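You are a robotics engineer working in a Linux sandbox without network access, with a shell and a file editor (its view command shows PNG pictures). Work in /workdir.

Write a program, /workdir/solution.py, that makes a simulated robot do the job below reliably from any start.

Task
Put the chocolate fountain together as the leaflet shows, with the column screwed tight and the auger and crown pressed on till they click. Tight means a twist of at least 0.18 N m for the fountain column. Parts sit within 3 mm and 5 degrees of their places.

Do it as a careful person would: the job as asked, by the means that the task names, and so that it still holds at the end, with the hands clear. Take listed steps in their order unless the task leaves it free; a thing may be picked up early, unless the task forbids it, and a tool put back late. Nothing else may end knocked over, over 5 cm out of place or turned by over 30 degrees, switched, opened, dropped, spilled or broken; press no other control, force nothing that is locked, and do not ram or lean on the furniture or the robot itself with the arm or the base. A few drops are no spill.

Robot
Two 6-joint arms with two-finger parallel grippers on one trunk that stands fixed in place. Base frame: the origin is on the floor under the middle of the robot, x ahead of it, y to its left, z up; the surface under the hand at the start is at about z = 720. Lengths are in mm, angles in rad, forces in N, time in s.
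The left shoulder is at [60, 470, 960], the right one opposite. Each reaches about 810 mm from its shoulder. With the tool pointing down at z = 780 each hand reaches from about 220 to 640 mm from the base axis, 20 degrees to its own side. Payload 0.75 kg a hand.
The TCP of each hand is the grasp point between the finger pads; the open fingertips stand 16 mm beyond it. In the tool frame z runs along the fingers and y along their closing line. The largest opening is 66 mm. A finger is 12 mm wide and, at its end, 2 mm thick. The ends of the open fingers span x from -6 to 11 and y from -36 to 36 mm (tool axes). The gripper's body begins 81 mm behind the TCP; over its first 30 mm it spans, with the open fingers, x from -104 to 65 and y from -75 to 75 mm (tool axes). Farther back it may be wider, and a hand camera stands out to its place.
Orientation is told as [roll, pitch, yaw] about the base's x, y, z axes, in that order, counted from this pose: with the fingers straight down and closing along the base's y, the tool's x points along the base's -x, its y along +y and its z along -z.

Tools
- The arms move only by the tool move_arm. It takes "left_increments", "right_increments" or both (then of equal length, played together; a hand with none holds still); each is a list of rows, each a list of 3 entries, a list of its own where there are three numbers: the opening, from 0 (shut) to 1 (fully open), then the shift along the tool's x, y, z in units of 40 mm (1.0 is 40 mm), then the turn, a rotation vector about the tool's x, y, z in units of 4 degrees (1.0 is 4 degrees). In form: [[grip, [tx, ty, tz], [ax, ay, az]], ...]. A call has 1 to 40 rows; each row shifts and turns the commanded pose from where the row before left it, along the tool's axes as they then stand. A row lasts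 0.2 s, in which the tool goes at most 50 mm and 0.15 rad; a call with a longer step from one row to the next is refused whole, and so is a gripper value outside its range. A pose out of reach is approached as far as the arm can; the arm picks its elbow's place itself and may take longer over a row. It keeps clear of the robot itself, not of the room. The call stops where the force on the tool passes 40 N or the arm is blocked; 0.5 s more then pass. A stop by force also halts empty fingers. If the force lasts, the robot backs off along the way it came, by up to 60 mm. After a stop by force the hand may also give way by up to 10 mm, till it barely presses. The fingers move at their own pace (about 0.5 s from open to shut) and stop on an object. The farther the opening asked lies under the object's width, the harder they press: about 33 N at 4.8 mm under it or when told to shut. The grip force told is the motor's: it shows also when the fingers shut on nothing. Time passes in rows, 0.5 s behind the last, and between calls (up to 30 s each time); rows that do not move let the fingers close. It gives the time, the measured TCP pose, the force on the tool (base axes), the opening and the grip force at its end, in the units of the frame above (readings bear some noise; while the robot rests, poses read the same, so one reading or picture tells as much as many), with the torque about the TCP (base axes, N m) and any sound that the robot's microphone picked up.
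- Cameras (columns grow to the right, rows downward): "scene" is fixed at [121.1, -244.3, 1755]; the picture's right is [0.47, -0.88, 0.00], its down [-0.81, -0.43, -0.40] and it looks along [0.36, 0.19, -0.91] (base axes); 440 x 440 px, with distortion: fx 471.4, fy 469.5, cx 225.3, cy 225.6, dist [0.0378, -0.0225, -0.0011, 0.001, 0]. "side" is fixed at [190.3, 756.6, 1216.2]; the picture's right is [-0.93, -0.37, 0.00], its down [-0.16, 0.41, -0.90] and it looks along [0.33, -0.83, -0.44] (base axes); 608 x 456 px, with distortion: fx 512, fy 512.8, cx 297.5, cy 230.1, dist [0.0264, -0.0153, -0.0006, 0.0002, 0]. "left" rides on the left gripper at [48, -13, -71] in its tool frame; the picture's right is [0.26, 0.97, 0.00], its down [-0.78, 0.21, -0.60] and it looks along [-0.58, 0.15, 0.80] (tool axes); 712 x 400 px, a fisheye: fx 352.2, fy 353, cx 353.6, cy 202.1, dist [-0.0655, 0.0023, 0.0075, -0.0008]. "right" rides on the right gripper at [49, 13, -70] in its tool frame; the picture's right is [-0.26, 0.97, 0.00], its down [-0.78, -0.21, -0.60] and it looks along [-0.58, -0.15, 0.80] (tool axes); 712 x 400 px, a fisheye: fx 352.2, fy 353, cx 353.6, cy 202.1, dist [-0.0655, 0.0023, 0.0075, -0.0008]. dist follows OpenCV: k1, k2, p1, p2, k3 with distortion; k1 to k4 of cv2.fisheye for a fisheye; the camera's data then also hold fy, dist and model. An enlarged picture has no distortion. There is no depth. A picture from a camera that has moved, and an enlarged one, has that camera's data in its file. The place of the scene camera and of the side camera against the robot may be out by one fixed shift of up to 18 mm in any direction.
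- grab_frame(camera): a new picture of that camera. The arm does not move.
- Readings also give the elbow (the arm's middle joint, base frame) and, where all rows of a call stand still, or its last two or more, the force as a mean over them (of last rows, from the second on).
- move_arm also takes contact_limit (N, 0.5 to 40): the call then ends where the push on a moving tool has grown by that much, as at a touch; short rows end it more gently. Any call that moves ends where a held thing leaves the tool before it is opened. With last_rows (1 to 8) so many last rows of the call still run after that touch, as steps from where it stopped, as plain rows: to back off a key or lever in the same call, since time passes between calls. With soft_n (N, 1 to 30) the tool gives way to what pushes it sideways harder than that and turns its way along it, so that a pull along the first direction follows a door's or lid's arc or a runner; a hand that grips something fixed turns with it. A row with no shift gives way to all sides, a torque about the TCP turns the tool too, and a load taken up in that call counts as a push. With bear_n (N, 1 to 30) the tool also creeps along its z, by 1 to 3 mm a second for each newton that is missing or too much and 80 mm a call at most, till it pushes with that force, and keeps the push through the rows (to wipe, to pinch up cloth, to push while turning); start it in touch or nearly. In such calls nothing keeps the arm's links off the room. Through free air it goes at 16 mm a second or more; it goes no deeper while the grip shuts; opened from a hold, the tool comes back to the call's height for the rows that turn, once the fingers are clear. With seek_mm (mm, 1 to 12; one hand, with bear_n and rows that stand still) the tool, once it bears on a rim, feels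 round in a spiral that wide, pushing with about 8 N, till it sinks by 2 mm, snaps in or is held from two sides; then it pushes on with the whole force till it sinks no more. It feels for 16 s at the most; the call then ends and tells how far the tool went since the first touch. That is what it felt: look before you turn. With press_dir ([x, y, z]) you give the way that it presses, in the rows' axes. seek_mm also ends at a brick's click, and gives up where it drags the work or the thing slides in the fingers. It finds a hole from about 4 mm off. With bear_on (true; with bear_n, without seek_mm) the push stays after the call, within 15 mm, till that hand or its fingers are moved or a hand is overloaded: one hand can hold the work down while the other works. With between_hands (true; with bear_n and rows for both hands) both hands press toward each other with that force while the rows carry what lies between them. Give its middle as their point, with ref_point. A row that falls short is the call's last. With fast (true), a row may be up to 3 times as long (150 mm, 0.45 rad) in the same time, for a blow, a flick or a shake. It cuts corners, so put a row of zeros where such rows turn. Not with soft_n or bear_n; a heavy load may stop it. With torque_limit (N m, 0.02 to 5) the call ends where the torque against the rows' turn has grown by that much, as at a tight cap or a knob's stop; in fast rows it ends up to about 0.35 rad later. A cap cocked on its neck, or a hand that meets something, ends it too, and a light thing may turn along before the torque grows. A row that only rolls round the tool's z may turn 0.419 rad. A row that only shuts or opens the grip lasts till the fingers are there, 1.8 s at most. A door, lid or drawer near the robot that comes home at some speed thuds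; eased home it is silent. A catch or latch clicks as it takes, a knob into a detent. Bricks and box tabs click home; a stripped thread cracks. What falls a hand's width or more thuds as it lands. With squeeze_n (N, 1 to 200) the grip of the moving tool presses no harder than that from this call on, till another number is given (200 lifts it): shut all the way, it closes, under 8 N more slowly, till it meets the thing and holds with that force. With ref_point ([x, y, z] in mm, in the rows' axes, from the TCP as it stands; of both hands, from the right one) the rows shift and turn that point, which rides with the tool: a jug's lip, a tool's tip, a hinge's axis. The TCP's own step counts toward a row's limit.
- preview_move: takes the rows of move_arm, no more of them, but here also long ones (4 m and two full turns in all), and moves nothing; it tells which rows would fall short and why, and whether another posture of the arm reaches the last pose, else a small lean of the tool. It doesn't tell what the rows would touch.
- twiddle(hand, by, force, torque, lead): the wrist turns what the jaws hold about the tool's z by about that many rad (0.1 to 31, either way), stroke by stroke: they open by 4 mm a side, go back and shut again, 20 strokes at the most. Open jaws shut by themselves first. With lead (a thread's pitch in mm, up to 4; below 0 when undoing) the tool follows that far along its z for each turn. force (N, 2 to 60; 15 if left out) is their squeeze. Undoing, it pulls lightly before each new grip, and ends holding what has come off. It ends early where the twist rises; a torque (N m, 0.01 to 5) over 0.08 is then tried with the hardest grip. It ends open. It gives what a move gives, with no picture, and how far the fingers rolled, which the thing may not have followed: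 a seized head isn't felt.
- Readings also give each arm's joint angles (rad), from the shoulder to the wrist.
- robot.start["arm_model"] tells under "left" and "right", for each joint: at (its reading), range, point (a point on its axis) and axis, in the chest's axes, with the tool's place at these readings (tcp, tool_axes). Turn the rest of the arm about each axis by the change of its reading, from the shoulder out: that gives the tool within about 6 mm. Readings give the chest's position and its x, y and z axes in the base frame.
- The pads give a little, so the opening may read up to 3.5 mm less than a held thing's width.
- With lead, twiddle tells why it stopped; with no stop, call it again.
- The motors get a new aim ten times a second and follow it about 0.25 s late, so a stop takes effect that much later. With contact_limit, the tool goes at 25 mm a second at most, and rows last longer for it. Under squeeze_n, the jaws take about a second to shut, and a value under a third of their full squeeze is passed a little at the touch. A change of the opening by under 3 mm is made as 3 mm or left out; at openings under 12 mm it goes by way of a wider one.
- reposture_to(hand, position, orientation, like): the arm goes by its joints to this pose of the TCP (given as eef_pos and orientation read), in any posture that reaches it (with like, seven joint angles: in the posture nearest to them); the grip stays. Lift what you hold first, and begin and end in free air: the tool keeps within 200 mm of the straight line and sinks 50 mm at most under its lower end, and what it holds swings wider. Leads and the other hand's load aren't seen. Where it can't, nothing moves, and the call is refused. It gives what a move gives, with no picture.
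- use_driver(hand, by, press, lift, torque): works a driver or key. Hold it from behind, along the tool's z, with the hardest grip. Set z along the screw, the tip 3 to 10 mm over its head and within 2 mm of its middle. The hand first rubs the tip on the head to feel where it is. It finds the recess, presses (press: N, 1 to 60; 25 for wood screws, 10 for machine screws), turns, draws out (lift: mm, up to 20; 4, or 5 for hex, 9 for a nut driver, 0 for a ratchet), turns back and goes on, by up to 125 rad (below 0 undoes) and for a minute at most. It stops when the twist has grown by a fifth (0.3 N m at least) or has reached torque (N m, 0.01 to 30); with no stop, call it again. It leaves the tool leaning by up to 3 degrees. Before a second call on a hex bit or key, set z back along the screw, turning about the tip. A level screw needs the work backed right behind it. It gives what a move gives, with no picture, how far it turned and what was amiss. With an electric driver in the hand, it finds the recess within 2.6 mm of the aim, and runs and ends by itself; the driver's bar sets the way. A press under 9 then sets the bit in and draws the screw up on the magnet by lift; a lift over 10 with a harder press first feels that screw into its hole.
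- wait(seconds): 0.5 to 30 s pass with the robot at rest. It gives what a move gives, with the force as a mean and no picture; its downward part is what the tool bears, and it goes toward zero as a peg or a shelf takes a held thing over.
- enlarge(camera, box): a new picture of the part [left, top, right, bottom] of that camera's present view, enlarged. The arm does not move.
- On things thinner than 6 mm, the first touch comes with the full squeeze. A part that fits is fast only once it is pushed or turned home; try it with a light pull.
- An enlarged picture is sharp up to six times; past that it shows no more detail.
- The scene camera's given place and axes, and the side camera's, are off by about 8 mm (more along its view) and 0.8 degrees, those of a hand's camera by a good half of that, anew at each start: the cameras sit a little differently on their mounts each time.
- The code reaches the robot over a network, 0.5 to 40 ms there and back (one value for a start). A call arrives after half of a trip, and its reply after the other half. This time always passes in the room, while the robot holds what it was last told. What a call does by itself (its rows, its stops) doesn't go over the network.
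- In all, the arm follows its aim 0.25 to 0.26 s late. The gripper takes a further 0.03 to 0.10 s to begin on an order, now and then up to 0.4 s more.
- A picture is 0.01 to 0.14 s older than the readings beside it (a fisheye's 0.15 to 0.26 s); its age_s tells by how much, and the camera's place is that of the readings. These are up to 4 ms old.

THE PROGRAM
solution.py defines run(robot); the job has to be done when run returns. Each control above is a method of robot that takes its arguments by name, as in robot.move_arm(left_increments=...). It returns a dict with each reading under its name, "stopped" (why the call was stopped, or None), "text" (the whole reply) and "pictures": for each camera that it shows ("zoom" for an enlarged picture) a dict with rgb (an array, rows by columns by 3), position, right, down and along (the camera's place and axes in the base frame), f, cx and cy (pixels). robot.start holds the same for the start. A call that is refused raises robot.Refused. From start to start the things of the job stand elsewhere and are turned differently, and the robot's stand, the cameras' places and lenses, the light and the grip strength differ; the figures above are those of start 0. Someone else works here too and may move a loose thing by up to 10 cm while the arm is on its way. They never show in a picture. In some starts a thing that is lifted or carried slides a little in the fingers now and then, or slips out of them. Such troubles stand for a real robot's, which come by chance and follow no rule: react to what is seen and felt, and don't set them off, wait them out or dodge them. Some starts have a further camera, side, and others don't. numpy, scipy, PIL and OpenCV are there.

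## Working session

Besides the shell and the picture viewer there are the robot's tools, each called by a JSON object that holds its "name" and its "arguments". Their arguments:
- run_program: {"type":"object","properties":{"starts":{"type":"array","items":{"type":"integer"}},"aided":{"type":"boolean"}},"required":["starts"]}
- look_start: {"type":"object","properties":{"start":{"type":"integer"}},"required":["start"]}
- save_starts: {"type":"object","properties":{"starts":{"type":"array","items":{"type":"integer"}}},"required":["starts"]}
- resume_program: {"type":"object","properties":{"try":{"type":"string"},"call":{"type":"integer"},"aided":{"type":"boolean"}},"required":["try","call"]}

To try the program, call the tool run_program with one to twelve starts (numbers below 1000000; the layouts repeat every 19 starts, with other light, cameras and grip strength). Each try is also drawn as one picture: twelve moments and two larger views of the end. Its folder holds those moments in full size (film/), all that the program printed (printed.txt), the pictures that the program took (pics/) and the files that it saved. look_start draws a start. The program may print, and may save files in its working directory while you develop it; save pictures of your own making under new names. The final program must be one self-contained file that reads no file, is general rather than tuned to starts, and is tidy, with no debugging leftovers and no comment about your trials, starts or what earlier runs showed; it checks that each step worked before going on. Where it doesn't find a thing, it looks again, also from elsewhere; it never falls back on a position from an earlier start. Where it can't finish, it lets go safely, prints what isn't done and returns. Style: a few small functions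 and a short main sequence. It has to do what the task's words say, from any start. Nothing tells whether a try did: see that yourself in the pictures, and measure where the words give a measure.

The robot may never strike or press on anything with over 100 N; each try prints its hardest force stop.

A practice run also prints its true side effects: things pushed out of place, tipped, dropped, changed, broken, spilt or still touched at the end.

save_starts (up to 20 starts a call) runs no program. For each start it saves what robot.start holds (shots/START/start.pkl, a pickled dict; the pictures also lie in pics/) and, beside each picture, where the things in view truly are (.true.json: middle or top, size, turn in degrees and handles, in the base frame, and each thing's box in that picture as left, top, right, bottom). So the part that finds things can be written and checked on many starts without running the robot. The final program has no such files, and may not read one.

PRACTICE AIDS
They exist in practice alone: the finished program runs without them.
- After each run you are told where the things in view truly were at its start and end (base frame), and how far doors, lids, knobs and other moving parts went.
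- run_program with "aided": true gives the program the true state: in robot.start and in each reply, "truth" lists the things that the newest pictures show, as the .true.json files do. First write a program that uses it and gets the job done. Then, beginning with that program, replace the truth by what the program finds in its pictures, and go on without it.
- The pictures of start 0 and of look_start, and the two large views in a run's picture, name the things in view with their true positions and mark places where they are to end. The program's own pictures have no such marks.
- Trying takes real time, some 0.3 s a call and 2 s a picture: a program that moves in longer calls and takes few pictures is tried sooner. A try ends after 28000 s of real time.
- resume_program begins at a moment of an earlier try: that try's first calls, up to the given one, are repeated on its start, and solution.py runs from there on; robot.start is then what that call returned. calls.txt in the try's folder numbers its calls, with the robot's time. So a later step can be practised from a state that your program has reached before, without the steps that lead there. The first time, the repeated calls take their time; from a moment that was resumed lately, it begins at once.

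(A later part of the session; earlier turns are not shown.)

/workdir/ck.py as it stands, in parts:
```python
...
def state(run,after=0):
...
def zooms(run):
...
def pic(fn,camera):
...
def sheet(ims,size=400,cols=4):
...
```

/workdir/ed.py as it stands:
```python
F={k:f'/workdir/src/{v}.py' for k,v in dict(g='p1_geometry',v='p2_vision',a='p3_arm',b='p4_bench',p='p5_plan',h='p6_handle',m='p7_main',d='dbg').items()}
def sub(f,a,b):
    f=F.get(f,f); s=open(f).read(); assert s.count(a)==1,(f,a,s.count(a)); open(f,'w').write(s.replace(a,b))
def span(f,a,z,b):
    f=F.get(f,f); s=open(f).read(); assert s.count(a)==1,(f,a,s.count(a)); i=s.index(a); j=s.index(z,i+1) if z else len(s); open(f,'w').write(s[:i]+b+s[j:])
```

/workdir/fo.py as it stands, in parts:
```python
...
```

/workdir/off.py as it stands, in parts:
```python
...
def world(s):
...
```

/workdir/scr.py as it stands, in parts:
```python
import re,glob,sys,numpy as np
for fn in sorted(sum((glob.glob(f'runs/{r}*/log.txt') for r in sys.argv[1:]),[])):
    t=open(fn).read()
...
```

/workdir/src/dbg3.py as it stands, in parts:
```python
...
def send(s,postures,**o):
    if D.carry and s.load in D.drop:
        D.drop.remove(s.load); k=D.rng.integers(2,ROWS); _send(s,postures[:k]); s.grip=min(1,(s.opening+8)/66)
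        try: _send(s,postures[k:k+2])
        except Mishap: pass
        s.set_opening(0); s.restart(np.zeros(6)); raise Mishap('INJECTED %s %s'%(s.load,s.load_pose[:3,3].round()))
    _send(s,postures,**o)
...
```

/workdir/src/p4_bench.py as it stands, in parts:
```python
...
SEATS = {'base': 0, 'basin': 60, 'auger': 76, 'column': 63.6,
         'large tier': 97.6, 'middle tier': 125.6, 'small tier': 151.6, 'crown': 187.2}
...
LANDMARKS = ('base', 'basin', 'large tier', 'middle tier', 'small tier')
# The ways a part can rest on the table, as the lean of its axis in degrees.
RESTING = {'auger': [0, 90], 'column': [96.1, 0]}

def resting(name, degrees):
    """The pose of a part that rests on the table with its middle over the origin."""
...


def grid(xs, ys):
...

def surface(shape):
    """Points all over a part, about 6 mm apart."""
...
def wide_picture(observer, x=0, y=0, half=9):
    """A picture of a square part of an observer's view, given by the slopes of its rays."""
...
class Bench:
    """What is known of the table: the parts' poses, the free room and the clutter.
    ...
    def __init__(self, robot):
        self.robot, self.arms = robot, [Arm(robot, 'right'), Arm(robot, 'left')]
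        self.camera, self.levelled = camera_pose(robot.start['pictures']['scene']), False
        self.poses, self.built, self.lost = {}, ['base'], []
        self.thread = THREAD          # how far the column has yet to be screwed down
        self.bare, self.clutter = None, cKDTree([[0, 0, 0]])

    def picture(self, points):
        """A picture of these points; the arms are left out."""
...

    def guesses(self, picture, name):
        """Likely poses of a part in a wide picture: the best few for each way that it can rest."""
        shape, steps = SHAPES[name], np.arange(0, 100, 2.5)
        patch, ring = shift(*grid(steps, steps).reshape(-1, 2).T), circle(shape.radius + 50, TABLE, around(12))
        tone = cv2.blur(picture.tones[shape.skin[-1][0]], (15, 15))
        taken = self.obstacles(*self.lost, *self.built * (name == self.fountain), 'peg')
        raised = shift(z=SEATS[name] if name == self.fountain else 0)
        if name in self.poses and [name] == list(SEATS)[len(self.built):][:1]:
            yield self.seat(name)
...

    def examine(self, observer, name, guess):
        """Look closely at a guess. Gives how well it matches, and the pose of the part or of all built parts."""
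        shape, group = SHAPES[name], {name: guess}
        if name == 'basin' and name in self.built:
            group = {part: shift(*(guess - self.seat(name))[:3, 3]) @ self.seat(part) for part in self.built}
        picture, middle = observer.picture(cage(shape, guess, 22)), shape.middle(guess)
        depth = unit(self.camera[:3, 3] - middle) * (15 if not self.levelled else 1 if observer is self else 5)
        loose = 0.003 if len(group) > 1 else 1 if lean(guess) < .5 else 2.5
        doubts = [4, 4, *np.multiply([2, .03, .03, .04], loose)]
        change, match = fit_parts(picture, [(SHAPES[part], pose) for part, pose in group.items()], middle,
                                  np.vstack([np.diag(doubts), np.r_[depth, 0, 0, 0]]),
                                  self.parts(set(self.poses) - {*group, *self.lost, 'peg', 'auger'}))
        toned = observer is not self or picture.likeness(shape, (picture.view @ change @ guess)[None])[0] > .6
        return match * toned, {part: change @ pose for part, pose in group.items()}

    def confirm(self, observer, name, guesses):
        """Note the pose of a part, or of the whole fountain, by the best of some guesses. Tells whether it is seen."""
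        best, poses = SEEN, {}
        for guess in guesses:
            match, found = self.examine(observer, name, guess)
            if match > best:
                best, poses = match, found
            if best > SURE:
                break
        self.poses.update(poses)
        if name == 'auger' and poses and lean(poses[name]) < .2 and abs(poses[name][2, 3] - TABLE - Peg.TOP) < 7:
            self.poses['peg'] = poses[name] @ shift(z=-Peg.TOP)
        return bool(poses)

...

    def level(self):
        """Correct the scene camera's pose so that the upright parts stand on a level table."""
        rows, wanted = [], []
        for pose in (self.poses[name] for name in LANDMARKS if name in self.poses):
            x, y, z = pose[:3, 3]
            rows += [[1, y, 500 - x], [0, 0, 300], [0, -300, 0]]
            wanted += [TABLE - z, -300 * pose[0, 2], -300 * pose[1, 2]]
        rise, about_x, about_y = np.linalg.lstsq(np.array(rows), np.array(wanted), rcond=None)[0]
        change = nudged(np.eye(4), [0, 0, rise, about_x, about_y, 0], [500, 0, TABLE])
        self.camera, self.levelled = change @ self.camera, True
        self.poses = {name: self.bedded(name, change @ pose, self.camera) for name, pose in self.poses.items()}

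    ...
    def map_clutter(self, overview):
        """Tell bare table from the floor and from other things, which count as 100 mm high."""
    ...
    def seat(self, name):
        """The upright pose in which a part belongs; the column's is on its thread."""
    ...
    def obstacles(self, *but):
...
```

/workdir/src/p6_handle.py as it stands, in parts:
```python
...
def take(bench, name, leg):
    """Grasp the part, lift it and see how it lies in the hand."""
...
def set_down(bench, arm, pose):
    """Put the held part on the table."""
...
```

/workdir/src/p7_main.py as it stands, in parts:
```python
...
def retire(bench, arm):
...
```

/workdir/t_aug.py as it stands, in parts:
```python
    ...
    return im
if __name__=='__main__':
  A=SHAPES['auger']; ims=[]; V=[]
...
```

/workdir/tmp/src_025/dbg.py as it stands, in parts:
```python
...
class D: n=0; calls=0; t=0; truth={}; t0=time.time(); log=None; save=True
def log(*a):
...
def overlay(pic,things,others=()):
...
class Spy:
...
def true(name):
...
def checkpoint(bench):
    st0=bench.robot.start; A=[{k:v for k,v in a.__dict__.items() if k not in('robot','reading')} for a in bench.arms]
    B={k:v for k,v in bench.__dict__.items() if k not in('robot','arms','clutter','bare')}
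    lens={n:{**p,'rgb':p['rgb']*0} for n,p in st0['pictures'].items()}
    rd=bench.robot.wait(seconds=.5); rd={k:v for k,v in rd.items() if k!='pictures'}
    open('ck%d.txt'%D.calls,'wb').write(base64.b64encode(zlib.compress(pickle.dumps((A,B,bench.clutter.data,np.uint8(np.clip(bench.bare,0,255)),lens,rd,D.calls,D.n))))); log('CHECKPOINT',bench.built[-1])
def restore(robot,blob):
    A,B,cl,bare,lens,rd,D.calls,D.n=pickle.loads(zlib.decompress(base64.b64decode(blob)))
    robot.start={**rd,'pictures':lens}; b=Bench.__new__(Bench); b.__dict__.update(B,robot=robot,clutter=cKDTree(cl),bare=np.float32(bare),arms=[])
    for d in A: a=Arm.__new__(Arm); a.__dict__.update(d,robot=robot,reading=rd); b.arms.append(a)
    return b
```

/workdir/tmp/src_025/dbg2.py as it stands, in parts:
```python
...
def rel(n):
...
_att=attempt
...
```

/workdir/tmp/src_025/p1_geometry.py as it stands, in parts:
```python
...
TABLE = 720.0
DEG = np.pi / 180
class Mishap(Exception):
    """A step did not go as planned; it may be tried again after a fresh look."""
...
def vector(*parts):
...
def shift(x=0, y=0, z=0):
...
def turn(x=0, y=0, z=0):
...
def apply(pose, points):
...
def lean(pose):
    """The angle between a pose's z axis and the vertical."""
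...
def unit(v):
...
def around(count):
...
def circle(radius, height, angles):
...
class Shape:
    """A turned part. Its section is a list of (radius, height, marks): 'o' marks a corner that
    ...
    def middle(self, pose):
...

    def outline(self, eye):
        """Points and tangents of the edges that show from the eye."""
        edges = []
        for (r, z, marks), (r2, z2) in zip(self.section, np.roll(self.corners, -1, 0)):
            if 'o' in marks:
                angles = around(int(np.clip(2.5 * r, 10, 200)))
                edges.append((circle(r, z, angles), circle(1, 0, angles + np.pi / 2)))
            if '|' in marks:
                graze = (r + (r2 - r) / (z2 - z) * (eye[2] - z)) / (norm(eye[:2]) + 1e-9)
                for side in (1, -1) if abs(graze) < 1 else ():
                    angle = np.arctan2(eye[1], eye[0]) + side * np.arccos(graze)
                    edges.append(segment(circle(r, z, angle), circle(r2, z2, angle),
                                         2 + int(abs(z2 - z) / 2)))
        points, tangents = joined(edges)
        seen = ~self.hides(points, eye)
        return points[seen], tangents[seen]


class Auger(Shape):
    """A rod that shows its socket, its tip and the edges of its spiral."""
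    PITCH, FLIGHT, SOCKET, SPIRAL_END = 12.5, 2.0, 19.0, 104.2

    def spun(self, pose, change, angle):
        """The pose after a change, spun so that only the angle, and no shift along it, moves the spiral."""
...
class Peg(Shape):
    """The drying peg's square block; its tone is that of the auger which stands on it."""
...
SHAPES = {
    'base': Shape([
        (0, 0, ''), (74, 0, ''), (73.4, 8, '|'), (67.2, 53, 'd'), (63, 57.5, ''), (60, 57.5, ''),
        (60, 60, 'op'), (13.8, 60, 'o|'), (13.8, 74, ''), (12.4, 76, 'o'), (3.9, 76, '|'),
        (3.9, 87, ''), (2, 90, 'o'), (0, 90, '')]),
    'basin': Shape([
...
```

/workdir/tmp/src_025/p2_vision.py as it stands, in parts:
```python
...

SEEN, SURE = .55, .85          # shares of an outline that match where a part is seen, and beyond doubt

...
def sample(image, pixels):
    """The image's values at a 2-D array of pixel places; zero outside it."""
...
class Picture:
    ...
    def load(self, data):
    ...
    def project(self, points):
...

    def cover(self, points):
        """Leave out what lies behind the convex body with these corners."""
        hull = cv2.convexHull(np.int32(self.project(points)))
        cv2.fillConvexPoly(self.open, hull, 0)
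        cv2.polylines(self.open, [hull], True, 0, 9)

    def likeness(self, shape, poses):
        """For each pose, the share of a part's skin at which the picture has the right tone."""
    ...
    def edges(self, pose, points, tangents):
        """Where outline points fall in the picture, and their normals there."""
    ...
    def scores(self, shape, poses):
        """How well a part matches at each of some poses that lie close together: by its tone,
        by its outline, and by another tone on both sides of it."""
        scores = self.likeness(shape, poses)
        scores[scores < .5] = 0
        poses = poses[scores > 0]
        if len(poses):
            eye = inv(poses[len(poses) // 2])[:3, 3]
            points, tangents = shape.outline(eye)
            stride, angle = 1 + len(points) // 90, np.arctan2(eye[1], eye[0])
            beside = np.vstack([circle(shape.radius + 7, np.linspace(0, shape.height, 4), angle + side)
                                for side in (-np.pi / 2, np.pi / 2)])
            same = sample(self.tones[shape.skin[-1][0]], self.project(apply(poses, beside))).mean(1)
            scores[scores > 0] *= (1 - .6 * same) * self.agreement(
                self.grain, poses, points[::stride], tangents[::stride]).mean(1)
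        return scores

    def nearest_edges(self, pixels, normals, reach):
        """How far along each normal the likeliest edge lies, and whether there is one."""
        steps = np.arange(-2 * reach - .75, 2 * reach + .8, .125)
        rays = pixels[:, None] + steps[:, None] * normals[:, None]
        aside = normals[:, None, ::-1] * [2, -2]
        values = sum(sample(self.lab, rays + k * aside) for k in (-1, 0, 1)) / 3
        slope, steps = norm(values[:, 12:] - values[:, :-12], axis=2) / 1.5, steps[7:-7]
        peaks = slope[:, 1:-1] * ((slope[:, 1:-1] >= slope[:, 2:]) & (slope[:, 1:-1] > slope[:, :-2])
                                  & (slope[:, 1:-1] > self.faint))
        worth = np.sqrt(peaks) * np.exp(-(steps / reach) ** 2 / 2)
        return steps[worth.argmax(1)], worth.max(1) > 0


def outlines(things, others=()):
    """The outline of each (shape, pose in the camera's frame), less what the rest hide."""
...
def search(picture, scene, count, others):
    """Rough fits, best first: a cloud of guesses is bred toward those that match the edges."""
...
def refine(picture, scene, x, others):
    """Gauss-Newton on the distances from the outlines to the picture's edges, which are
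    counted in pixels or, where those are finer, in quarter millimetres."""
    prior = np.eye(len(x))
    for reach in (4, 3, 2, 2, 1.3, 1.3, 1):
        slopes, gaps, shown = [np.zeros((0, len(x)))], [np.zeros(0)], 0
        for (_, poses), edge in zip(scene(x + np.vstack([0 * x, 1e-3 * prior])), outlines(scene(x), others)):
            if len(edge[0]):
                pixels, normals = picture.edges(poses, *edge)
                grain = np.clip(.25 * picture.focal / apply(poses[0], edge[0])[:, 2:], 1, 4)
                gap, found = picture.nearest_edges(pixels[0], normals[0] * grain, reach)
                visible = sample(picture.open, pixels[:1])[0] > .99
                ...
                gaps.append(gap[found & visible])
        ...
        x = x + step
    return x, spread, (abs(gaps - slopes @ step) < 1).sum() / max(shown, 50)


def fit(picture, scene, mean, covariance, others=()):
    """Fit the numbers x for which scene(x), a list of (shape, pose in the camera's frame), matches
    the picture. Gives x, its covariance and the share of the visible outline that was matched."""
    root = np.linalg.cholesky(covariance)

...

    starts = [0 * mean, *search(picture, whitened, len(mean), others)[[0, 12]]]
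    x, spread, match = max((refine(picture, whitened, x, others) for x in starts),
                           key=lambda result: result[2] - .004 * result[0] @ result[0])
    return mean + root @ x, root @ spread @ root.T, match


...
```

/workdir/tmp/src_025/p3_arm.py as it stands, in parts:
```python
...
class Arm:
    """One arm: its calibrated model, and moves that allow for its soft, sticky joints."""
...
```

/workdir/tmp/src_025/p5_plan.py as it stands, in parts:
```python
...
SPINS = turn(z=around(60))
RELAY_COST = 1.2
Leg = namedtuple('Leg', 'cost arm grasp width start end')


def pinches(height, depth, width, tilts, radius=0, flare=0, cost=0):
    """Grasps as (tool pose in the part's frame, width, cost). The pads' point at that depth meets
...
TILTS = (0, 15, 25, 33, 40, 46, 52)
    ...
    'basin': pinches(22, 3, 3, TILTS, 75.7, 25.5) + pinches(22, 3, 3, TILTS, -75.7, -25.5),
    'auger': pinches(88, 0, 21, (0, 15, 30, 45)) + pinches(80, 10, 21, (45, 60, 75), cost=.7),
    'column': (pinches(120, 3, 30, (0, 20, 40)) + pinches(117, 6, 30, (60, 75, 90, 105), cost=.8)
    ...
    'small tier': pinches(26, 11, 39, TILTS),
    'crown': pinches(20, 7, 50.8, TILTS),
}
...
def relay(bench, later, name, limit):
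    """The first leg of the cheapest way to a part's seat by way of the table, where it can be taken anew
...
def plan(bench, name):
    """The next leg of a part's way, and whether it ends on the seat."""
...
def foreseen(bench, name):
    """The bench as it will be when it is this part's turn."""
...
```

View /workdir/tmp/a.png

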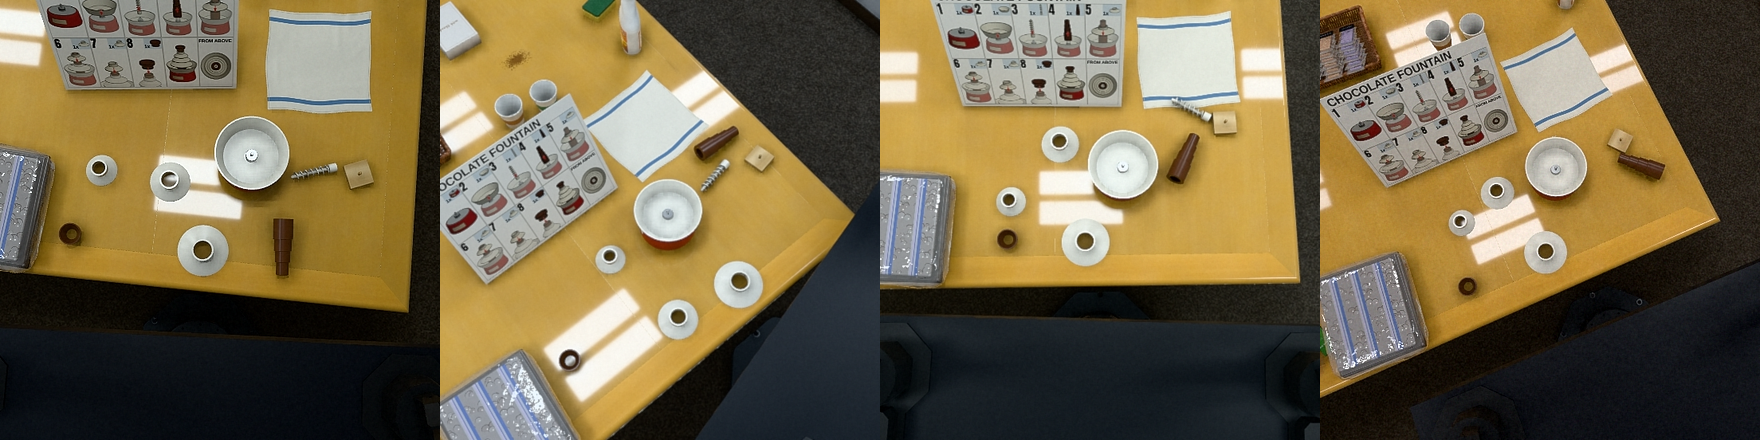

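```bash
cd /workdir && cat > t1.py <<'E'
exec(open('ck.py').read())
ims=[]; A=SHAPES['auger']
for s,c,tb,ta in ((57,145,(584,-121),(566,-276)),(72,147,(548,33),(533,-153)),(74,144,(544,-47),(723,-225))):
    run=f'026_start{s}'; b,n=state(run,c); Z=zooms(run)
    k=next(k for k in Z if k>n and json.load(open(Z[k][:-3]+'json'))['f']<600)
    p=pic(Z[k],b.camera); xy=np.add(ta,b.poses['base'][:2,3]-tb)
    spots=shift(*(xy+grid(np.arange(-10,11,2.5),np.arange(-10,11,2.5)).reshape(-1,2)).T)
    F=[(sc.max(),spots[sc.argmax()]@r) for r in turn(z=around(48))@resting('auger',90) for sc in [p.scores(A,p.view@spots@r)]]
    sc,g=max(F,key=lambda x:x[0]); print(s,sc,p.likeness(A,(p.view@g)[None]),A.middle(g),xy,p.faint)
    u=p.project(apply(p.view,np.array([[*xy,730]])))[0].astype(int); sl=np.s_[u[1]-40:u[1]+40,u[0]-40:u[0]+40]
    gr=p.grain; hsv=np.dstack([np.arctan2(gr[...,1],gr[...,0])/DEG/2%180,0*gr[...,0]+255,norm(gr,axis=2)*255]).astype(np.uint8)
    ims+=[p.rgb[sl],overlay(p,[(A,p.view@g)])[sl],np.uint8(255*np.dstack([p.tones[t] for t in('dark','table','pale')]))[sl],cv2.cvtColor(hsv,cv2.COLOR_HSV2RGB)[sl]]
sheet(ims,240,4)
E
python3 t1.py
```

```text
57 0.024946325 [0.5] [ 572.36 -264.28  730.5 ] [ 579.86 -254.28] 0.791777
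72 0.1254846 [1.] [ 537.66 -137.82  730.5 ] [ 532.66 -135.32] 1.0262098
74 0.061544012 [0.5] [ 727.88 -229.59  730.5 ] [ 735.38 -224.59] 0.92069334
```

View /workdir/tmp/a.png

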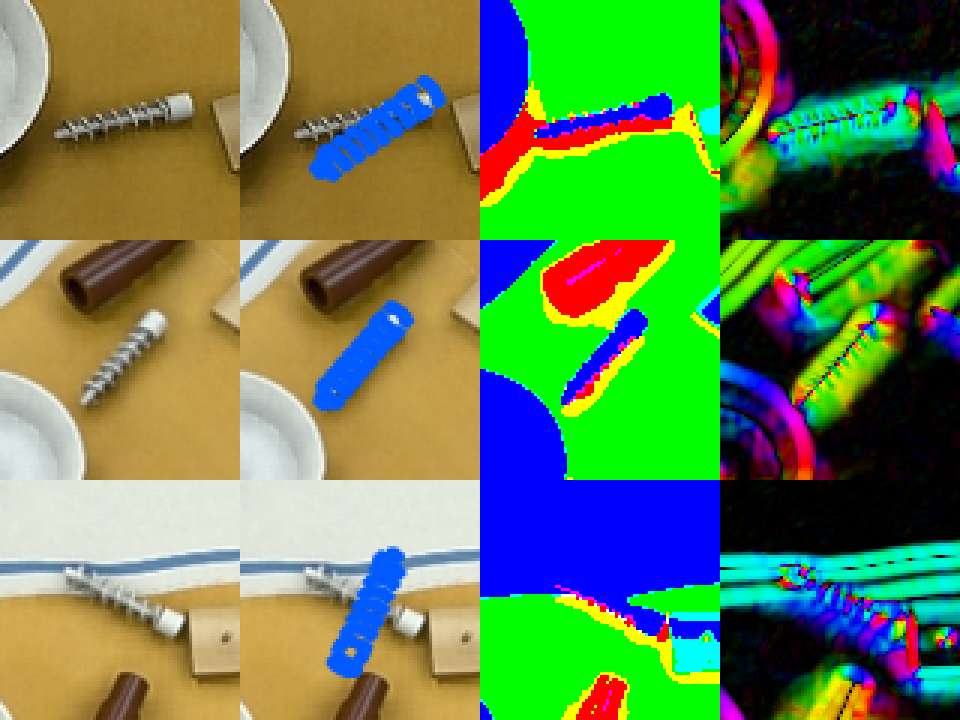

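```bash
cd /workdir && cat > t2.py <<'E'
exec(open('fo.py').read())
import re,collections
def measures(p,things,others):
    P,N,OK,Gr,tot=[],[],[],[],0
    for (s,T),e in zip(things,outlines(things,others)):
        if len(e[0]):
            px,nr=p.edges(T,*e); grain=np.clip(.25*p.focal/apply(T,e[0])[:,2:],1,4)
            gap,found=p.nearest_edges(px,nr*grain,1); vis=sample(p.open,px[None])[0]>.99; tot+=len(px)
            P.append((px+gap[:,None]*nr*grain*(found&(abs(gap)<1))[:,None])[vis]);N.append(nr[vis]);OK.append((found&(abs(gap)<1))[vis]);Gr.append(grain[vis])
    P,N,OK,Gr=np.vstack(P),np.vstack(N),np.concatenate(OK),np.vstack(Gr)
    w=1/cKDTree(P).query_ball_point(P,6,return_length=True)
    sl=lambda d:norm(sample(p.lab,(P+(d+.75)*N)[None])-sample(p.lab,(P+(d-.75)*N)[None]),axis=2)[0]
    sharp=sl(0)>1.5*np.minimum(sl(-4),sl(4))
    g=sample(p.grain,P[None])[0]; ori=(unit(g)*vector(N[:,0]**2-N[:,1]**2,2*N[:,0]*N[:,1])).sum(1)>.7
    f=lambda ok,w:(ok*w).sum()/w.sum()*min(1,len(w)/50)
    return np.array([f(OK,1+0*w),f(OK,w),f(OK&sharp,1+0*w),f(OK&ori,1+0*w),f(OK&ori&sharp,1+0*w),f(OK&ori&sharp,w),len(P)/tot])
if __name__=='__main__':
  S=collections.defaultdict(list)
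  for run in sorted(glob.glob('runs/02[456]_*')):
    t=open(run+'/log.txt').read(); bad={}
    for n in('auger','crown'):
        if 'INJECTED '+n in t and (n=='crown' or run[-2:] in('57','72','74','66')): bad[n]=int(re.search(r'fit (\d+)',t[t.index('INJECTED '+n):]).group(1))
    seen=set()
    for fn in sorted(glob.glob(run+'/f*.pkl')):
        d=pickle.load(open(fn,'rb')); n=d['parts'][0][0] if len(d['parts'])==1 else 'stack'; k=int(fn.split('/f')[1][:-4])
        if d['r'][1]<.5 or len(d['doubts'])==6 and n not in('stack','base') and norm(d['doubts'][0])>3: continue
        key=(n,*np.round(d['parts'][0][1][:3,3]/20),*np.round(d['camera'][:3,3]/20))
        if key in seen: continue
        seen.add(key)
        p,parts,piv,db,oth=load(fn); cam='scene' if d['camera'][2,3]>1500 else 'hand'
        ch=d['r'][0]; V=lambda L:[(s,p.view@T) for s,T in L]
        m=max((measures(p,V([(s,ch@T@turn(z=a*(s is SHAPES['auger']))) for s,T in parts]),V(oth)) for a in (around(40) if any(s is SHAPES['auger'] for s,_ in parts) and len(parts)<4 else [0])),key=lambda m:m[0])
        S[cam,n,k<bad.get(n,1e9) and d['r'][1]>.6].append((m,fn))
  pickle.dump(dict(S),open('tmp/meas.pkl','wb'))
  for k,v in sorted(S.items()):
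    M=np.array([m for m,_ in v]); print(*k,len(M),'med',np.int32(100*np.median(M,0)),'low' if k[2] else 'max',np.int32(100*(np.percentile(M,3,axis=0) if k[2] else M.max(0))))
E
time python3 t2.py
```

```text
hand auger False 18 med [ 54  44  47  37  36  21 100] max [ 63  60  58  52  52  48 100]
hand auger True 99 med [85 84 82 77 75 75 80] low [72 70 69 60 59 60 57]
hand base False 4 med [53 53 53 50 50 51 82] max [58 61 58 56 56 57 93]
hand base True 25 med [86 89 85 83 83 86 78] low [63 63 63 57 57 60 56]
hand basin True 122 med [96 96 95 94 94 95 40] low [77 75 77 76 76 74 17]
hand column False 3 med [ 57  57  55  52  52  52 100] max [ 57  58  57  55  55  55 100]
hand column True 227 med [82 83 81 78 77 79 82] low [64 64 60 61 58 59 61]
hand crown False 15 med [ 53  52  47  43  41  39 100] max [ 68  66  63  58  57  54 100]
hand crown True 80 med [96 97 95 94 94 94 83] low [86 89 85 84 83 86 73]
hand large tier True 149 med [94 95 93 91 90 92 81] low [87 86 85 82 82 82 74]
hand middle tier True 145 med [95 95 94 92 91 92 81] low [84 85 83 81 80 82 76]
hand small tier True 133 med [96 96 96 94 94 94 82] low [89 89 87 86 84 85 78]
hand stack False 7 med [53 54 52 51 50 52 52] max [59 59 59 57 57 57 69]
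hand stack True 124 med [64 61 63 60 59 57 57] low [28 25 26 25 24 22 21]
scene auger False 5 med [ 58  47   9  44   4   5 100] max [ 72  51  54  50  42  28 100]
scene auger True 63 med [ 76  76  72  71  66  66 100] low [ 63  62  55  53  49  48 100]
scene base True 48 med [ 92  95  91  91  90  94 100] low [ 84  90  83  81  81  88 100]
scene basin True 48 med [ 96  97  95  96  95  97 100] low [ 86  87  86  85  85  87 100]
scene column False 5 med [ 49  52  48  44  43  43 100] max [ 57  67  57  52  52  63 100]
scene column True 73 med [ 79  77  75  68  68  69 100] low [ 62  60  53  52  42  43 100]
scene crown False 4 med [ 54  53  49  51  47  44 100] max [ 56  55  55  54  53  50 100]
scene crown True 53 med [ 93  95  92  92  91  93 100] low [ 87  91  87  87  87  90 100]
scene large tier False 1 med [ 50  51  45  43  41  45 100] max [ 50  51  45  43  41  45 100]
scene large tier True 50 med [ 95  97  94  94  94  96 100] low [ 92  93  90  92  90  91 100]
scene middle tier True 53 med [ 97  98  97  97  96  97 100] low [ 86  85  85  85  83  82 100]
scene small tier True 58 med [ 97  98  97  97  97  97 100] low [ 89  89  89  89  89  88 100]
scene stack True 35 med [ 59  55  55  55  53  53 100] low [ 44  37  43  42  42  37 100]
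real	1m25.024s
user	1m24.960s
sys	0m1.475s
```

```bash
cd /workdir && python3 - <<'E'
from ed import *
sub('v','''        """How far along each normal the likeliest edge lies, and whether there is one."""
        steps = np.arange(-2 * reach - .75, 2 * reach + .8, .125)''','''        """How far along each normal the likeliest sharp edge lies, and whether there is one."""
        steps = np.arange(-2 * reach - 2.75, 2 * reach + 2.8, .125)''')
span('v',"        peaks = slope[:, 1:-1] *","        return steps[worth",'''        inner, least = slope[:, 1:-1], np.maximum(self.faint, 1.5 * slope.min(1, keepdims=True))
        peaks = (inner >= slope[:, 2:]) & (inner > slope[:, :-2]) & (inner > least) & (abs(steps) < 2 * reach)
        worth = np.sqrt(inner * peaks) * np.exp(-(steps / reach) ** 2 / 2)
''')
sub('v',"points, tangents = shape.outline(eye)\n            stride","points, tangents = shape.sketch(eye)\n            stride")
sub('v',"(abs(gaps - slopes @ step) < 1).sum() / max(shown, 50)","(abs(gaps - slopes @ step) < 1).sum() / max(shown, 50) - .004 * x @ x")
sub('v','''for x in starts),
                           key=lambda result: result[2] - .004 * result[0] @ result[0])''','''for x in starts), key=lambda result: result[2])''')
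sub('v','''Gives x, its covariance and the share of the visible outline that was matched."""''','''Gives x, its covariance and the match: the share of the visible outline that
    lies on edges, less a little for an unlikely x."""''')
sub('g','''        return points[seen], tangents[seen]


class Auger''','''        return points[seen], tangents[seen]

    def sketch(self, eye):
        """The outline as it shows in a coarse picture."""
        return self.outline(eye)


class Auger''')
sub('g','''    def outline(self, eye):
        points, tangents = super().outline(eye)
''','''    def sketch(self, eye):
        return super().outline(eye)

    def outline(self, eye):
        points, tangents = self.sketch(eye)
''')
sub('v',"SEEN, SURE = .55, .85","SEEN, SURE = .52, .75")
sub('b',"RESTING = {'auger': [0, 90], 'column': [96.1, 0]}","RESTING = {'auger': [0, 90], 'column': [96.1, 0], 'crown': [0, 180, 67]}")
E
sed -n 52,85p src/p4_bench.py | head -3; cat > t1.py <<'E'
exec(open('ck.py').read())
ims=[]
for s,nm,c,tb,ta in ((57,'auger',145,(584,-121),(566,-276)),(72,'auger',147,(548,33),(533,-153)),(74,'auger',144,(544,-47),(723,-225)),(58,'crown',810,(301,-309),(267,-66)),(61,'crown',990,(677,-141),(393,184)),(64,'crown',1085,(552,-25),(283,29)),(73,'crown',860,(528,-161),(394,12))):
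    run=f'026_start{s}'; t=open(f'runs/{run}/log.txt').read(); c=int(re.search(r'\[(\d+) \d+s\] MISHAP carry INJECTED '+nm,t).group(1)); b,n=state(run,c); Z=zooms(run)
    k=next(k for k in Z if k>n and json.load(open(Z[k][:-3]+'json'))['f']<600); xy=np.add(ta,b.poses['base'][:2,3]-tb)
    p=pic(Z[k],b.camera); b.lost=[nm]; t=time.time(); G=list(b.guesses(p,nm))
    print(s,round(time.time()-t,1),[(int(norm(SHAPES[nm].middle(g)[:2]-xy)),round(lean(g)/DEG),int(100*p.scores(SHAPES[nm],(p.view@g)[None])[0])) for g in G])
E
python3 t1.py
```

```text
                picture.cover(apply(picture.view, limb))
        return picture

57 3.7 [(156, 0, 8), (758, 0, 0), (110, 0, 0), (613, 0, -8), (351, 0, 29), (410, 0, 56), (317, 0, 52), (403, 90, 62), (184, 90, 60), (175, 90, 61)]
72 4.5 [(186, 0, -5), (628, 0, -1), (429, 0, -4), (382, 0, -18), (649, 0, 49), (281, 0, 39), (672, 0, 39), (5, 90, 76), (5, 90, 67), (376, 90, 55)]
74 4.8 [(252, 0, 5), (759, 0, 0), (97, 0, 0), (456, 0, -1), (241, 0, 51), (845, 0, 50), (195, 0, 45), (261, 90, 57), (78, 90, 55), (82, 90, 55)]
58 1.7 [(245, 0, 0), (5, 0, 73), (171, 0, 21), (47, 0, 13), (3, 180, 65), (514, 180, 11), (168, 180, 11), (7, 67, 49), (376, 67, 41), (332, 67, 32)]
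61 1.9 [(431, 0, 0), (3, 0, 87), (501, 0, 28), (444, 0, 16), (3, 180, 87), (509, 180, 27), (753, 180, 17), (445, 67, 47), (1, 67, 45), (678, 67, 38)]
64 2.7 [(274, 0, 0), (296, 0, 82), (478, 0, 28), (765, 0, 25), (299, 180, 86), (481, 180, 27), (770, 180, 15), (299, 67, 65), (484, 67, 37), (777, 67, 38)]
73 2.3 [(218, 0, 0), (4, 0, 33), (393, 0, 24), (397, 0, 25), (8, 180, 30), (396, 180, 25), (321, 180, 17), (1, 67, 55), (472, 67, 41), (388, 67, 39)]
```

```bash
cd /workdir && python3 - <<'E'
from ed import *
span('b','    def guesses','    def examine','''    def likely_spots(self, picture, name, rest):
        """Shifts that take a part from this resting pose to where the picture has its tone, off the floor
        and apart from the known parts. They come patch by patch, with more weight where the view has changed."""
        shape, steps = SHAPES[name], np.arange(0, 100, 2.5)
        patch, ring = shift(*grid(steps, steps).reshape(-1, 2).T), circle(shape.radius + 50, TABLE, around(12))
        tone, (first, last) = cv2.blur(picture.tones[shape.skin[-1][0]], (15, 15)), self.overviews
        changed = cv2.blur(np.float32(norm(last.lab - first.lab, axis=2) > 15), (15, 15)).clip(0, .3) / .3
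        taken = self.obstacles(*self.lost, *self.built * (name == self.fountain), 'peg')
        for spots in shift(*self.CELLS[::20, ::20].reshape(-1, 2).T)[:, None] @ patch:
            middles = apply(spots @ rest, shape.skin[len(shape.skin) // 2][1]).mean(1)
            likely = ((picture.values(tone, middles[None])[0] > .2)
                      & (picture.values(picture.tones['dark'], apply(spots, ring)).mean(1) < .45)
                      & (taken.query(middles, distance_upper_bound=30)[0] > 25))
            if likely.any():
                yield spots[likely], 1 + last.values(changed, middles[None, likely])[0]

    def guesses(self, picture, name):
        """Likely poses of a part: where it was, where it belongs, and the best few in a wide picture
        for each way that it can rest."""
        shape, raised = SHAPES[name], shift(z=SEATS[name] if name == self.fountain else 0)
        if name in self.poses:
            yield self.poses[name]
        if name in self.poses and [name] == list(SEATS)[len(self.built):][:1]:
            yield self.seat(name)
        if name == 'auger':
            yield from (peg @ shift(z=Peg.TOP) for peg in self.guesses(picture, 'peg'))
        for degrees in RESTING.get(name, [0]):
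            headings = turn(z=around(48)[:48 if degrees % 180 else 12 if name == 'peg' else 1])
            rests, stride, found = raised @ headings @ resting(name, degrees), min(len(headings), 3), []
            for spots, weights in self.likely_spots(picture, name, rests[0]):
                for poses in spots[::stride] @ rests[:, None]:
                    scores = picture.scores(shape, picture.view @ poses) * weights[::stride]
                    found.append((scores.max(), poses[scores.argmax()]))
            for _ in range(3):
                score, best = max(found, key=lambda item: item[0], default=(0, None))
                if score > .08:
                    yield best
                    found = [item for item in found if norm(shape.middle(item[1]) - shape.middle(best)) > 25
                             or item[1][:3, 2] @ best[:3, 2] < -.6]

''')
sub('b',"        self.bare, self.clutter = None, cKDTree([[0, 0, 0]])\n","        self.bare, self.clutter = None, cKDTree([[0, 0, 0]])\n        self.overviews = []           # the scene camera's first and last wide picture\n")
span('b','''    def confirm''','''    def level''','''    def confirm(self, observer, name, guesses, least=SEEN):
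        """Note the pose of a part, or of the whole fountain, by the best of some guesses. Tells whether it is seen."""
        poses = {}
        for guess in guesses:
            match, found = self.examine(observer, name, guess)
            if match > least:
                least, poses = match, found
            if match > SURE:
                break
        self.poses.update(poses)
        if name == 'auger' and poses and lean(poses[name]) < .2 and abs(poses[name][2, 3] - TABLE - Peg.TOP) < 7:
            self.poses['peg'] = poses[name] @ shift(z=-Peg.TOP)
        return bool(poses)

    def find(self, observer, picture):
        """Look for the lost parts in an observer's wide picture."""
        for name in list(self.lost):
            if self.confirm(observer, name, self.guesses(picture, name)):
                self.lost.remove(name)

    def survey(self):
        """See with the scene camera where the fountain and the parts on the table are now."""
        placed = (self.fountain, *self.built, *(arm.load for arm in self.arms))
        names = [self.fountain] + [name for name in (*LANDMARKS, 'crown', 'column', 'auger') if name not in placed]
        self.lost = [name for name in names
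                     if name not in self.poses or not self.confirm(self, name, [self.poses[name]], SURE)]
        overview = wide_picture(self)
        self.overviews = [(*self.overviews, overview)[0], overview]
        self.find(self, overview)
        for x, y in grid([0, -.25, .25], [0, -.25, .25]).reshape(-1, 2):
            if self.lost:
                self.find(self, wide_picture(self, x, y, .22))
        if not self.levelled and len(set(LANDMARKS) & set(self.poses)) >= 3:
            self.level()
        self.map_clutter(overview)

''')
sub('v','''    def cover(self, points):''','''    def values(self, image, points):
        """What an image like this picture holds at a 2-D array of points in the room."""
        return sample(image, self.project(apply(self.view, points)))

    def cover(self, points):''')
sub('d',"if k not in('robot','arms','clutter','bare')}","if k not in('robot','arms','clutter','bare','overviews')}")
sub('d',"b.__dict__.update(B,robot=robot,","b.__dict__.update(B,overviews=[],robot=robot,")
E
sed -i 's/p=pic(Z\[k\],b.camera); b.lost/p=pic(Z[k],b.camera); b.overviews=[pic(Z[min(Z)],b.camera),p]; b.lost/' t1.py; python3 t1.py
```

```text
57 7.1 [(110, 0, 0), (156, 0, 8), (110, 0, 0), (108, 0, 0), (756, 0, 0), (217, 0, -10), (351, 0, 29), (410, 0, 56), (317, 0, 52), (5, 90, 58), (7, 90, 55), (403, 90, 63)]
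72 9.1 [(134, 0, -5), (186, 0, -5), (134, 0, -5), (128, 0, 0), (630, 0, 0), (431, 0, -4), (649, 0, 49), (281, 0, 39), (672, 0, 39), (8, 90, 74), (4, 90, 66), (167, 90, 49)]
74 9.4 [(94, 1, -5), (252, 0, 5), (94, 1, -5), (94, 0, 0), (754, 0, 0), (357, 0, -2), (321, 0, 26), (241, 0, 51), (845, 0, 50), (75, 90, 55), (48, 90, 48), (68, 90, 44)]
58 2.4 [(86, 0, 0), (245, 0, 0), (5, 0, 73), (173, 0, 20), (47, 0, 13), (3, 180, 65), (173, 180, 10), (514, 180, 11), (3, 67, 48), (8, 67, 22), (376, 67, 41)]
61 2.8 [(52, 0, 0), (431, 0, 0), (3, 0, 87), (501, 0, 28), (444, 0, 16), (3, 180, 87), (509, 180, 27), (753, 180, 17), (1, 67, 46), (525, 67, 28), (23, 67, 24)]
64 4.4 [(303, 0, 0), (274, 0, 0), (296, 0, 82), (478, 0, 28), (765, 0, 25), (299, 180, 86), (481, 180, 27), (770, 180, 15), (297, 67, 66), (366, 67, 26), (302, 67, 26)]
73 3.2 [(181, 0, 0), (218, 0, 0), (4, 0, 33), (393, 0, 24), (397, 0, 25), (8, 180, 30), (396, 180, 25), (321, 180, 17), (1, 67, 55), (474, 67, 40), (3, 67, 30)]
```

```bash
cd /workdir && python3 - <<'E'
from ed import *
sub('b',"(15, 15)).clip(0, .3) / .3","(5, 5))")
sub('b',"1 + last.values(changed","1 + 2 * last.values(changed")
E
python3 t1.py | sed -E 's/\([0-9]{3}, [0-9]+, -?[0-9]+\)/./g'; cat off.py | head -30
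```

```text
57 7.3 [., ., ., ., ., ., (35, 0, 20), ., ., (5, 90, 58), (7, 90, 55), (32, 90, 23)]
72 9.6 [., ., ., ., ., ., ., (34, 0, 14), ., (4, 90, 74), (4, 90, 66), .]
74 9.4 [(94, 1, -5), ., (94, 1, -5), (94, 0, 0), ., ., ., ., ., (48, 90, 48), (78, 90, 52), (48, 90, 41)]
58 2.3 [(86, 0, 0), ., (5, 0, 73), ., (47, 0, 13), (3, 180, 65), ., ., (3, 67, 48), (7, 67, 23), .]
61 2.9 [(52, 0, 0), ., (5, 0, 82), ., ., (3, 180, 87), ., ., (2, 67, 44), ., (23, 67, 24)]
64 4.4 [., ., ., ., ., ., ., ., ., ., .]
73 3.1 [., ., (4, 0, 33), ., ., (8, 180, 30), ., ., (1, 67, 55), (3, 67, 30), .]
# offline world from data/ovNN.pkl (coarse guesses)
for f in ('p1_geometry','p2_vision','p3_arm','p4_bench','p5_plan','dbg'): exec(open(f'/workdir/src/{f}.py').read())
D.save=False
class R: pass
def world(s):
    o=pickle.load(open(f'data/ov{s}.pkl','rb')); p=Picture.__new__(Picture); p.load(o['all']); p.camera=camera_pose(o['all']); p.view=inv(p.camera)
    r=R(); r.start=pickle.load(open(f'shots/{s%19}/start.pkl','rb')); r.start['pictures']['scene']=o['lens']; b=Bench(r)
    fn=f'tmp/w{s}.pkl'
    if os.path.exists(fn): b.poses=pickle.load(open(fn,'rb'))
    else:
        off=SHAPES['basin'].middle(next(b.guesses(p,'basin')))[:2]-o['truth']['basin']['centre'][:2]
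        P={n:shift(*(t['centre'][:2]+off),TABLE+14*(n=='auger')) for n,t in o['truth'].items()}
        P['peg']=P['auger']@shift(z=-14); P['column']=next(b.guesses(p,'column')); b.poses=P
        pickle.dump(b.poses,open(fn,'wb'))
    b.map_clutter(p)
    for a in b.arms: a.error[:2]=b.poses['basin'][:2,3]-o['truth']['basin']['centre'][:2]
    return b
```

```bash
cd /workdir && cat > t3.py <<'E'
exec(open('ck.py').read())
ims=[]; A=SHAPES['auger']
for s,c,tb,ta in ((74,144,(544,-47),(723,-225)),):
    run=f'026_start{s}'; b,n=state(run,c); Z=zooms(run)
    k=next(k for k in Z if k>n and json.load(open(Z[k][:-3]+'json'))['f']<600)
    p=pic(Z[k],b.camera); xy=np.add(ta,b.poses['base'][:2,3]-tb); b.overviews=[pic(Z[min(Z)],b.camera),p]; b.lost=['auger']
    spots=shift(*(xy+grid(np.arange(-10,11,2.5),np.arange(-10,11,2.5)).reshape(-1,2)).T)
    F=[(sc.max(),spots[sc.argmax()]@r) for r in turn(z=around(48))@resting('auger',90) for sc in [p.scores(A,p.view@spots@r)]]
    sc,g=max(F,key=lambda x:x[0]); print(s,sc,p.likeness(A,(p.view@g)[None]),A.middle(g),xy,p.faint)
    for sp,w in b.likely_spots(p,'auger',resting('auger',90)):
        d=norm(sp[:,:2,3]-A.middle(g)[:2],axis=1)
        if d.min()<5: print(w[d<5].round(1))
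    for k2 in [j for j in Z if j>k and 600<json.load(open(Z[j][:-3]+'json'))['f']<1100][:4]:
        q=pic(Z[k2],b.camera); print(k2,[(int(norm(A.middle(g)[:2]-xy)),int(100*q.scores(A,(q.view@g)[None])[0])) for g in b.guesses(q,'auger') if lean(g)>1])
E
python3 t3.py
```

```text
74 0.44430536 [1.] [ 732.88 -229.59  730.5 ] [ 735.38 -224.59] 0.92069334
[3. 3. 3. 3. 3. 3.]
167 [(383, 32), (406, 27), (383, 26)]
178 [(76, 34), (29, 27), (69, 25)]
189 []
195 [(732, 48), (725, 42), (667, 34)]
```

```bash
cd /workdir && python3 - <<'E'
from ed import *
sub('b',"*self.built * (name == self.fountain), 'peg')","*self.built * (name == self.fountain), name)")
E
cat > t4.py <<'E'
exec(open('ck.py').read())
A=SHAPES['auger']; CORE=Shape([(0,0,''),(10.4,0,'o|'),(10.4,19,'o'),(4.5,19,'|'),(4.5,112,''),(0,112,'')])
for s,c,tb,ta in ((74,144,(544,-47),(723,-225)),(57,145,(584,-121),(566,-276))):
    run=f'026_start{s}'; b,n=state(run,c); Z=zooms(run)
    k=next(k for k in Z if k>n and json.load(open(Z[k][:-3]+'json'))['f']<600)
    p=pic(Z[k],b.camera); xy=np.add(ta,b.poses['base'][:2,3]-tb); b.overviews=[pic(Z[min(Z)],b.camera),p]; b.lost=['auger']
    for k2 in [k]+[j for j in Z if k<j<k+75 and 600<json.load(open(Z[j][:-3]+'json'))['f']<1100]:
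        q=pic(Z[k2],b.camera); u=q.project(apply(q.view,np.array([[*xy,730]])))[0]
        if abs(u-220).max()>200: continue
        for sk in (lambda e:Shape.outline(A,e),CORE.outline):
            A.sketch=sk; print(s,k2,u.round(),[(int(norm(A.middle(g)[:2]-xy)),int(100*q.scores(A,(q.view@g)[None])[0])) for g in b.guesses(q,'auger') if lean(g)>1])
E
python3 t4.py
```

```text
74 156 [311. 109.] [(6, 44), (78, 52), (5, 37)]
74 156 [311. 109.] [(36, 30), (5, 34), (17, 27)]
74 178 [418. 204.] [(76, 34), (29, 27), (69, 25)]
74 178 [418. 204.] [(38, 27), (38, 26), (74, 23)]
57 157 [313. 172.] [(5, 58), (7, 55), (32, 23)]
57 157 [313. 172.] [(5, 58), (7, 46), (64, 24)]
57 168 [413. 105.] [(342, 31), (24, 8), (210, 13)]
57 168 [413. 105.] [(277, 34), (229, 13), (36, 9)]
```

```bash
cd /workdir && python3 - <<'E'
from ed import *
sub('p',"pinches(80, 10, 21, (45, 60, 75), cost=.7),","pinches(80, 10, 21, (60, 45, 75, 90, 110), cost=.7),")
sub('p',"'crown': pinches(20, 7, 50.8, TILTS),","'crown': pinches(20, 7, 50.8, TILTS) + pinches(3, 12, 37.2, (140, 133)),")
sub('p',"RELAY_COST = 1.2\n","RELAY_COST = 1.2\n# The leans with which parts are set down. A crown that was upside down is stood on edge, and tips back by itself.\nSETTING = {**RESTING, 'crown': [0, 100]}\n")
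sub('p',"for degrees in RESTING.get(name, [0]):","for degrees in SETTING.get(name, [0]):")
E
cat > t5.py <<'E'
exec(open('off.py').read())
rng=np.random.default_rng(1)
for s in range(19,38):
    out=[]
    for nm,dg in (('auger',90),('auger',90),('crown',180),('crown',67)):
        b=foreseen(world(s),nm); p0=b.poses[nm][:2,3]
        while 1:
            xy=p0+rng.normal(size=2)*60+unit(b.poses['base'][:2,3]-p0)*40; P=shift(*xy)@turn(z=rng.uniform(0,7))@resting(nm,dg)
            if b.obstacles(nm).query(apply(P,surface(SHAPES[nm])))[0].min()>5: break
        b.poses[nm]=P; l,last=plan(b,nm); out.append('%s%d %.1f %s t%d>%d'%(nm[0],dg,l.cost,'seat' if last else 'stop',round(180-lean(l.grasp)/DEG),round(lean(l.end)/DEG)))
    print(s,' | '.join(out),flush=True)
E
time python3 t5.py
```

```text
19 a90 2.4 seat t75>0 | a90 2.9 seat t75>0 | c180 2.4 stop t133>100 | c67 2.7 stop t46>0
20 a90 4.2 seat t90>0 | a90 2.4 seat t90>0 | c180 inf seat t52>0 | c67 0.4 seat t25>0
21 a90 2.0 seat t60>0 | a90 6.7 stop t110>90 | c180 2.7 stop t140>100 | c67 1.1 seat t33>0
22 a90 inf seat t45>0 | a90 3.9 stop t60>0 | c180 2.5 stop t140>100 | c67 1.8 seat t52>0
23 a90 inf seat t45>0 | a90 2.4 seat t75>0 | c180 2.5 stop t133>100 | c67 2.6 stop t33>0
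24 a90 inf seat t45>0 | a90 2.0 seat t60>0 | c180 2.5 stop t133>100 | c67 3.7 stop t52>0
25 a90 inf seat t45>0 | a90 inf seat t45>0 | c180 2.6 stop t133>100 | c67 2.1 stop t25>0
26 a90 2.0 seat t45>0 | a90 2.5 seat t45>0 | c180 2.3 stop t133>100 | c67 0.7 seat t46>0
27 a90 2.9 seat t75>0 | a90 2.0 seat t75>0 | c180 2.5 stop t140>100 | c67 1.0 seat t52>0
28 a90 inf seat t45>0 | a90 6.3 stop t90>0 | c180 2.5 stop t140>100 | c67 0.6 seat t40>0
29 a90 1.9 seat t75>0 | a90 3.9 stop t90>0 | c180 2.8 stop t133>100 | c67 0.6 seat t33>0
30 a90 inf seat t45>0 | a90 inf seat t45>0 | c180 2.5 stop t140>100 | c67 0.6 seat t40>0
31 a90 7.5 stop t110>90 | a90 inf seat t45>0 | c180 2.5 stop t140>100 | c67 inf seat t52>0
32 a90 5.0 stop t90>0 | a90 2.0 seat t75>0 | c180 2.4 stop t140>100 | c67 1.2 seat t52>0
33 a90 inf seat t45>0 | a90 inf seat t45>0 | c180 2.5 stop t140>100 | c67 0.6 seat t33>0
34 a90 2.1 seat t60>0 | a90 2.0 seat t60>0 | c180 2.4 stop t140>100 | c67 0.4 seat t33>0
35 a90 4.8 stop t90>0 | a90 4.0 seat t75>0 | c180 2.7 stop t140>100 | c67 2.3 stop t46>0
36 a90 2.8 seat t75>0 | a90 2.1 seat t75>0 | c180 2.4 stop t133>100 | c67 0.7 seat t46>0
37 a90 2.9 seat t45>0 | a90 2.0 seat t75>0 | c180 2.6 stop t140>100 | c67 1.8 stop t15>0
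real	3m23.794s
user	3m23.797s
sys	0m0.172s
```

```bash
cd /workdir && python3 - <<'E'
from ed import *
sub('p',"    'auger': pinches(88, 0, 21, (0, 15, 30, 45)) + pinches(80, 10, 21, (60, 45, 75, 90, 110), cost=.7),",
"""    'auger': (pinches(88, 0, 21, (0, 15, 30, 45)) + pinches(80, 10, 21, (60, 45, 75, 90), cost=.7)
              + pinches(12, 10, 21, (105, 90, 120, 135), cost=.7)),""")
E
sed -i "s/(('auger',90),('auger',90),('crown',180),('crown',67))/(('auger',90),('auger',90))/" t5.py; python3 t5.py | tr '\n' ' ' | sed 's/a90 //g'
cat > src/dbg4.py <<'E'
DROPS=lambda r:['auger','crown']
_send3=Arm.send
def send(s,postures,**o):
    if D.carry and s.load=='auger' and s.load in D.drop:
        postures=[q+[0,0,0,.25*D.rng.choice([1]),0,0]*np.array(min(1,(i+1)/2)) for i,q in enumerate(postures)]
    _send3(s,postures,**o)
Arm.send=send
def upright(b):
    for _ in range(4):
        look_for(b,'crown')
        if D.drop is not None and 'crown' not in D.drop and lean(b.poses['crown'])<.2: return log('UPRIGHT',true('crown'))
        log('FROM crown',round(lean(b.poses['crown'])/DEG),true('crown'))
        leg=relay(b,foreseen(b,'crown'),'crown',np.inf)
        if not leg: raise Mishap('no leg')
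        take(b,'crown',leg); set_down(b,leg.arm,leg.end); retire(b,leg.arm)
def run(robot):
    b=Bench(Spy(robot)); attempt(b,prepare); attempt(b,upright); attempt(b,put_on,'basin'); attempt(b,put_on,'auger'); log('END',b.built,rel('auger'))
def attempt(b,step,*a): return D.t<900 and _att(b,step,*a)
_lf=look_for
def look_for(b,*n):
    if D.t>900: raise Mishap('late')
    _lf(b,*n)
E
./mkd dbg dbg2 dbg3 dbg4
```

```text
19 2.4 seat t75>0 | 2.9 seat t75>0 20 4.2 seat t90>0 | 2.4 seat t90>0 21 2.2 seat t75>0 | 5.5 stop t90>90 22 3.4 stop t45>0 | 6.4 stop t120>90 23 6.0 stop t105>90 | 2.8 seat t60>0 24 2.0 seat t75>0 | inf seat t45>0 25 1.9 seat t45>0 | 2.3 seat t75>0 26 2.1 seat t75>0 | 5.2 stop t90>0 27 2.0 seat t75>0 | 2.6 seat t90>0 28 2.2 seat t60>0 | inf seat t45>0 29 1.9 seat t75>0 | 2.0 seat t75>0 30 inf seat t45>0 | 2.0 seat t75>0 31 5.5 stop t90>90 | 5.5 stop t90>90 32 2.0 seat t75>0 | 2.0 seat t75>0 33 inf seat t45>0 | inf seat t45>0 34 2.2 seat t75>0 | 2.4 seat t60>0 35 2.0 seat t75>0 | 1.9 seat t60>0 36 6.4 stop t105>90 | 5.4 stop t90>90 37 1.9 seat t75>0 | 1.9 seat t75>0 
```

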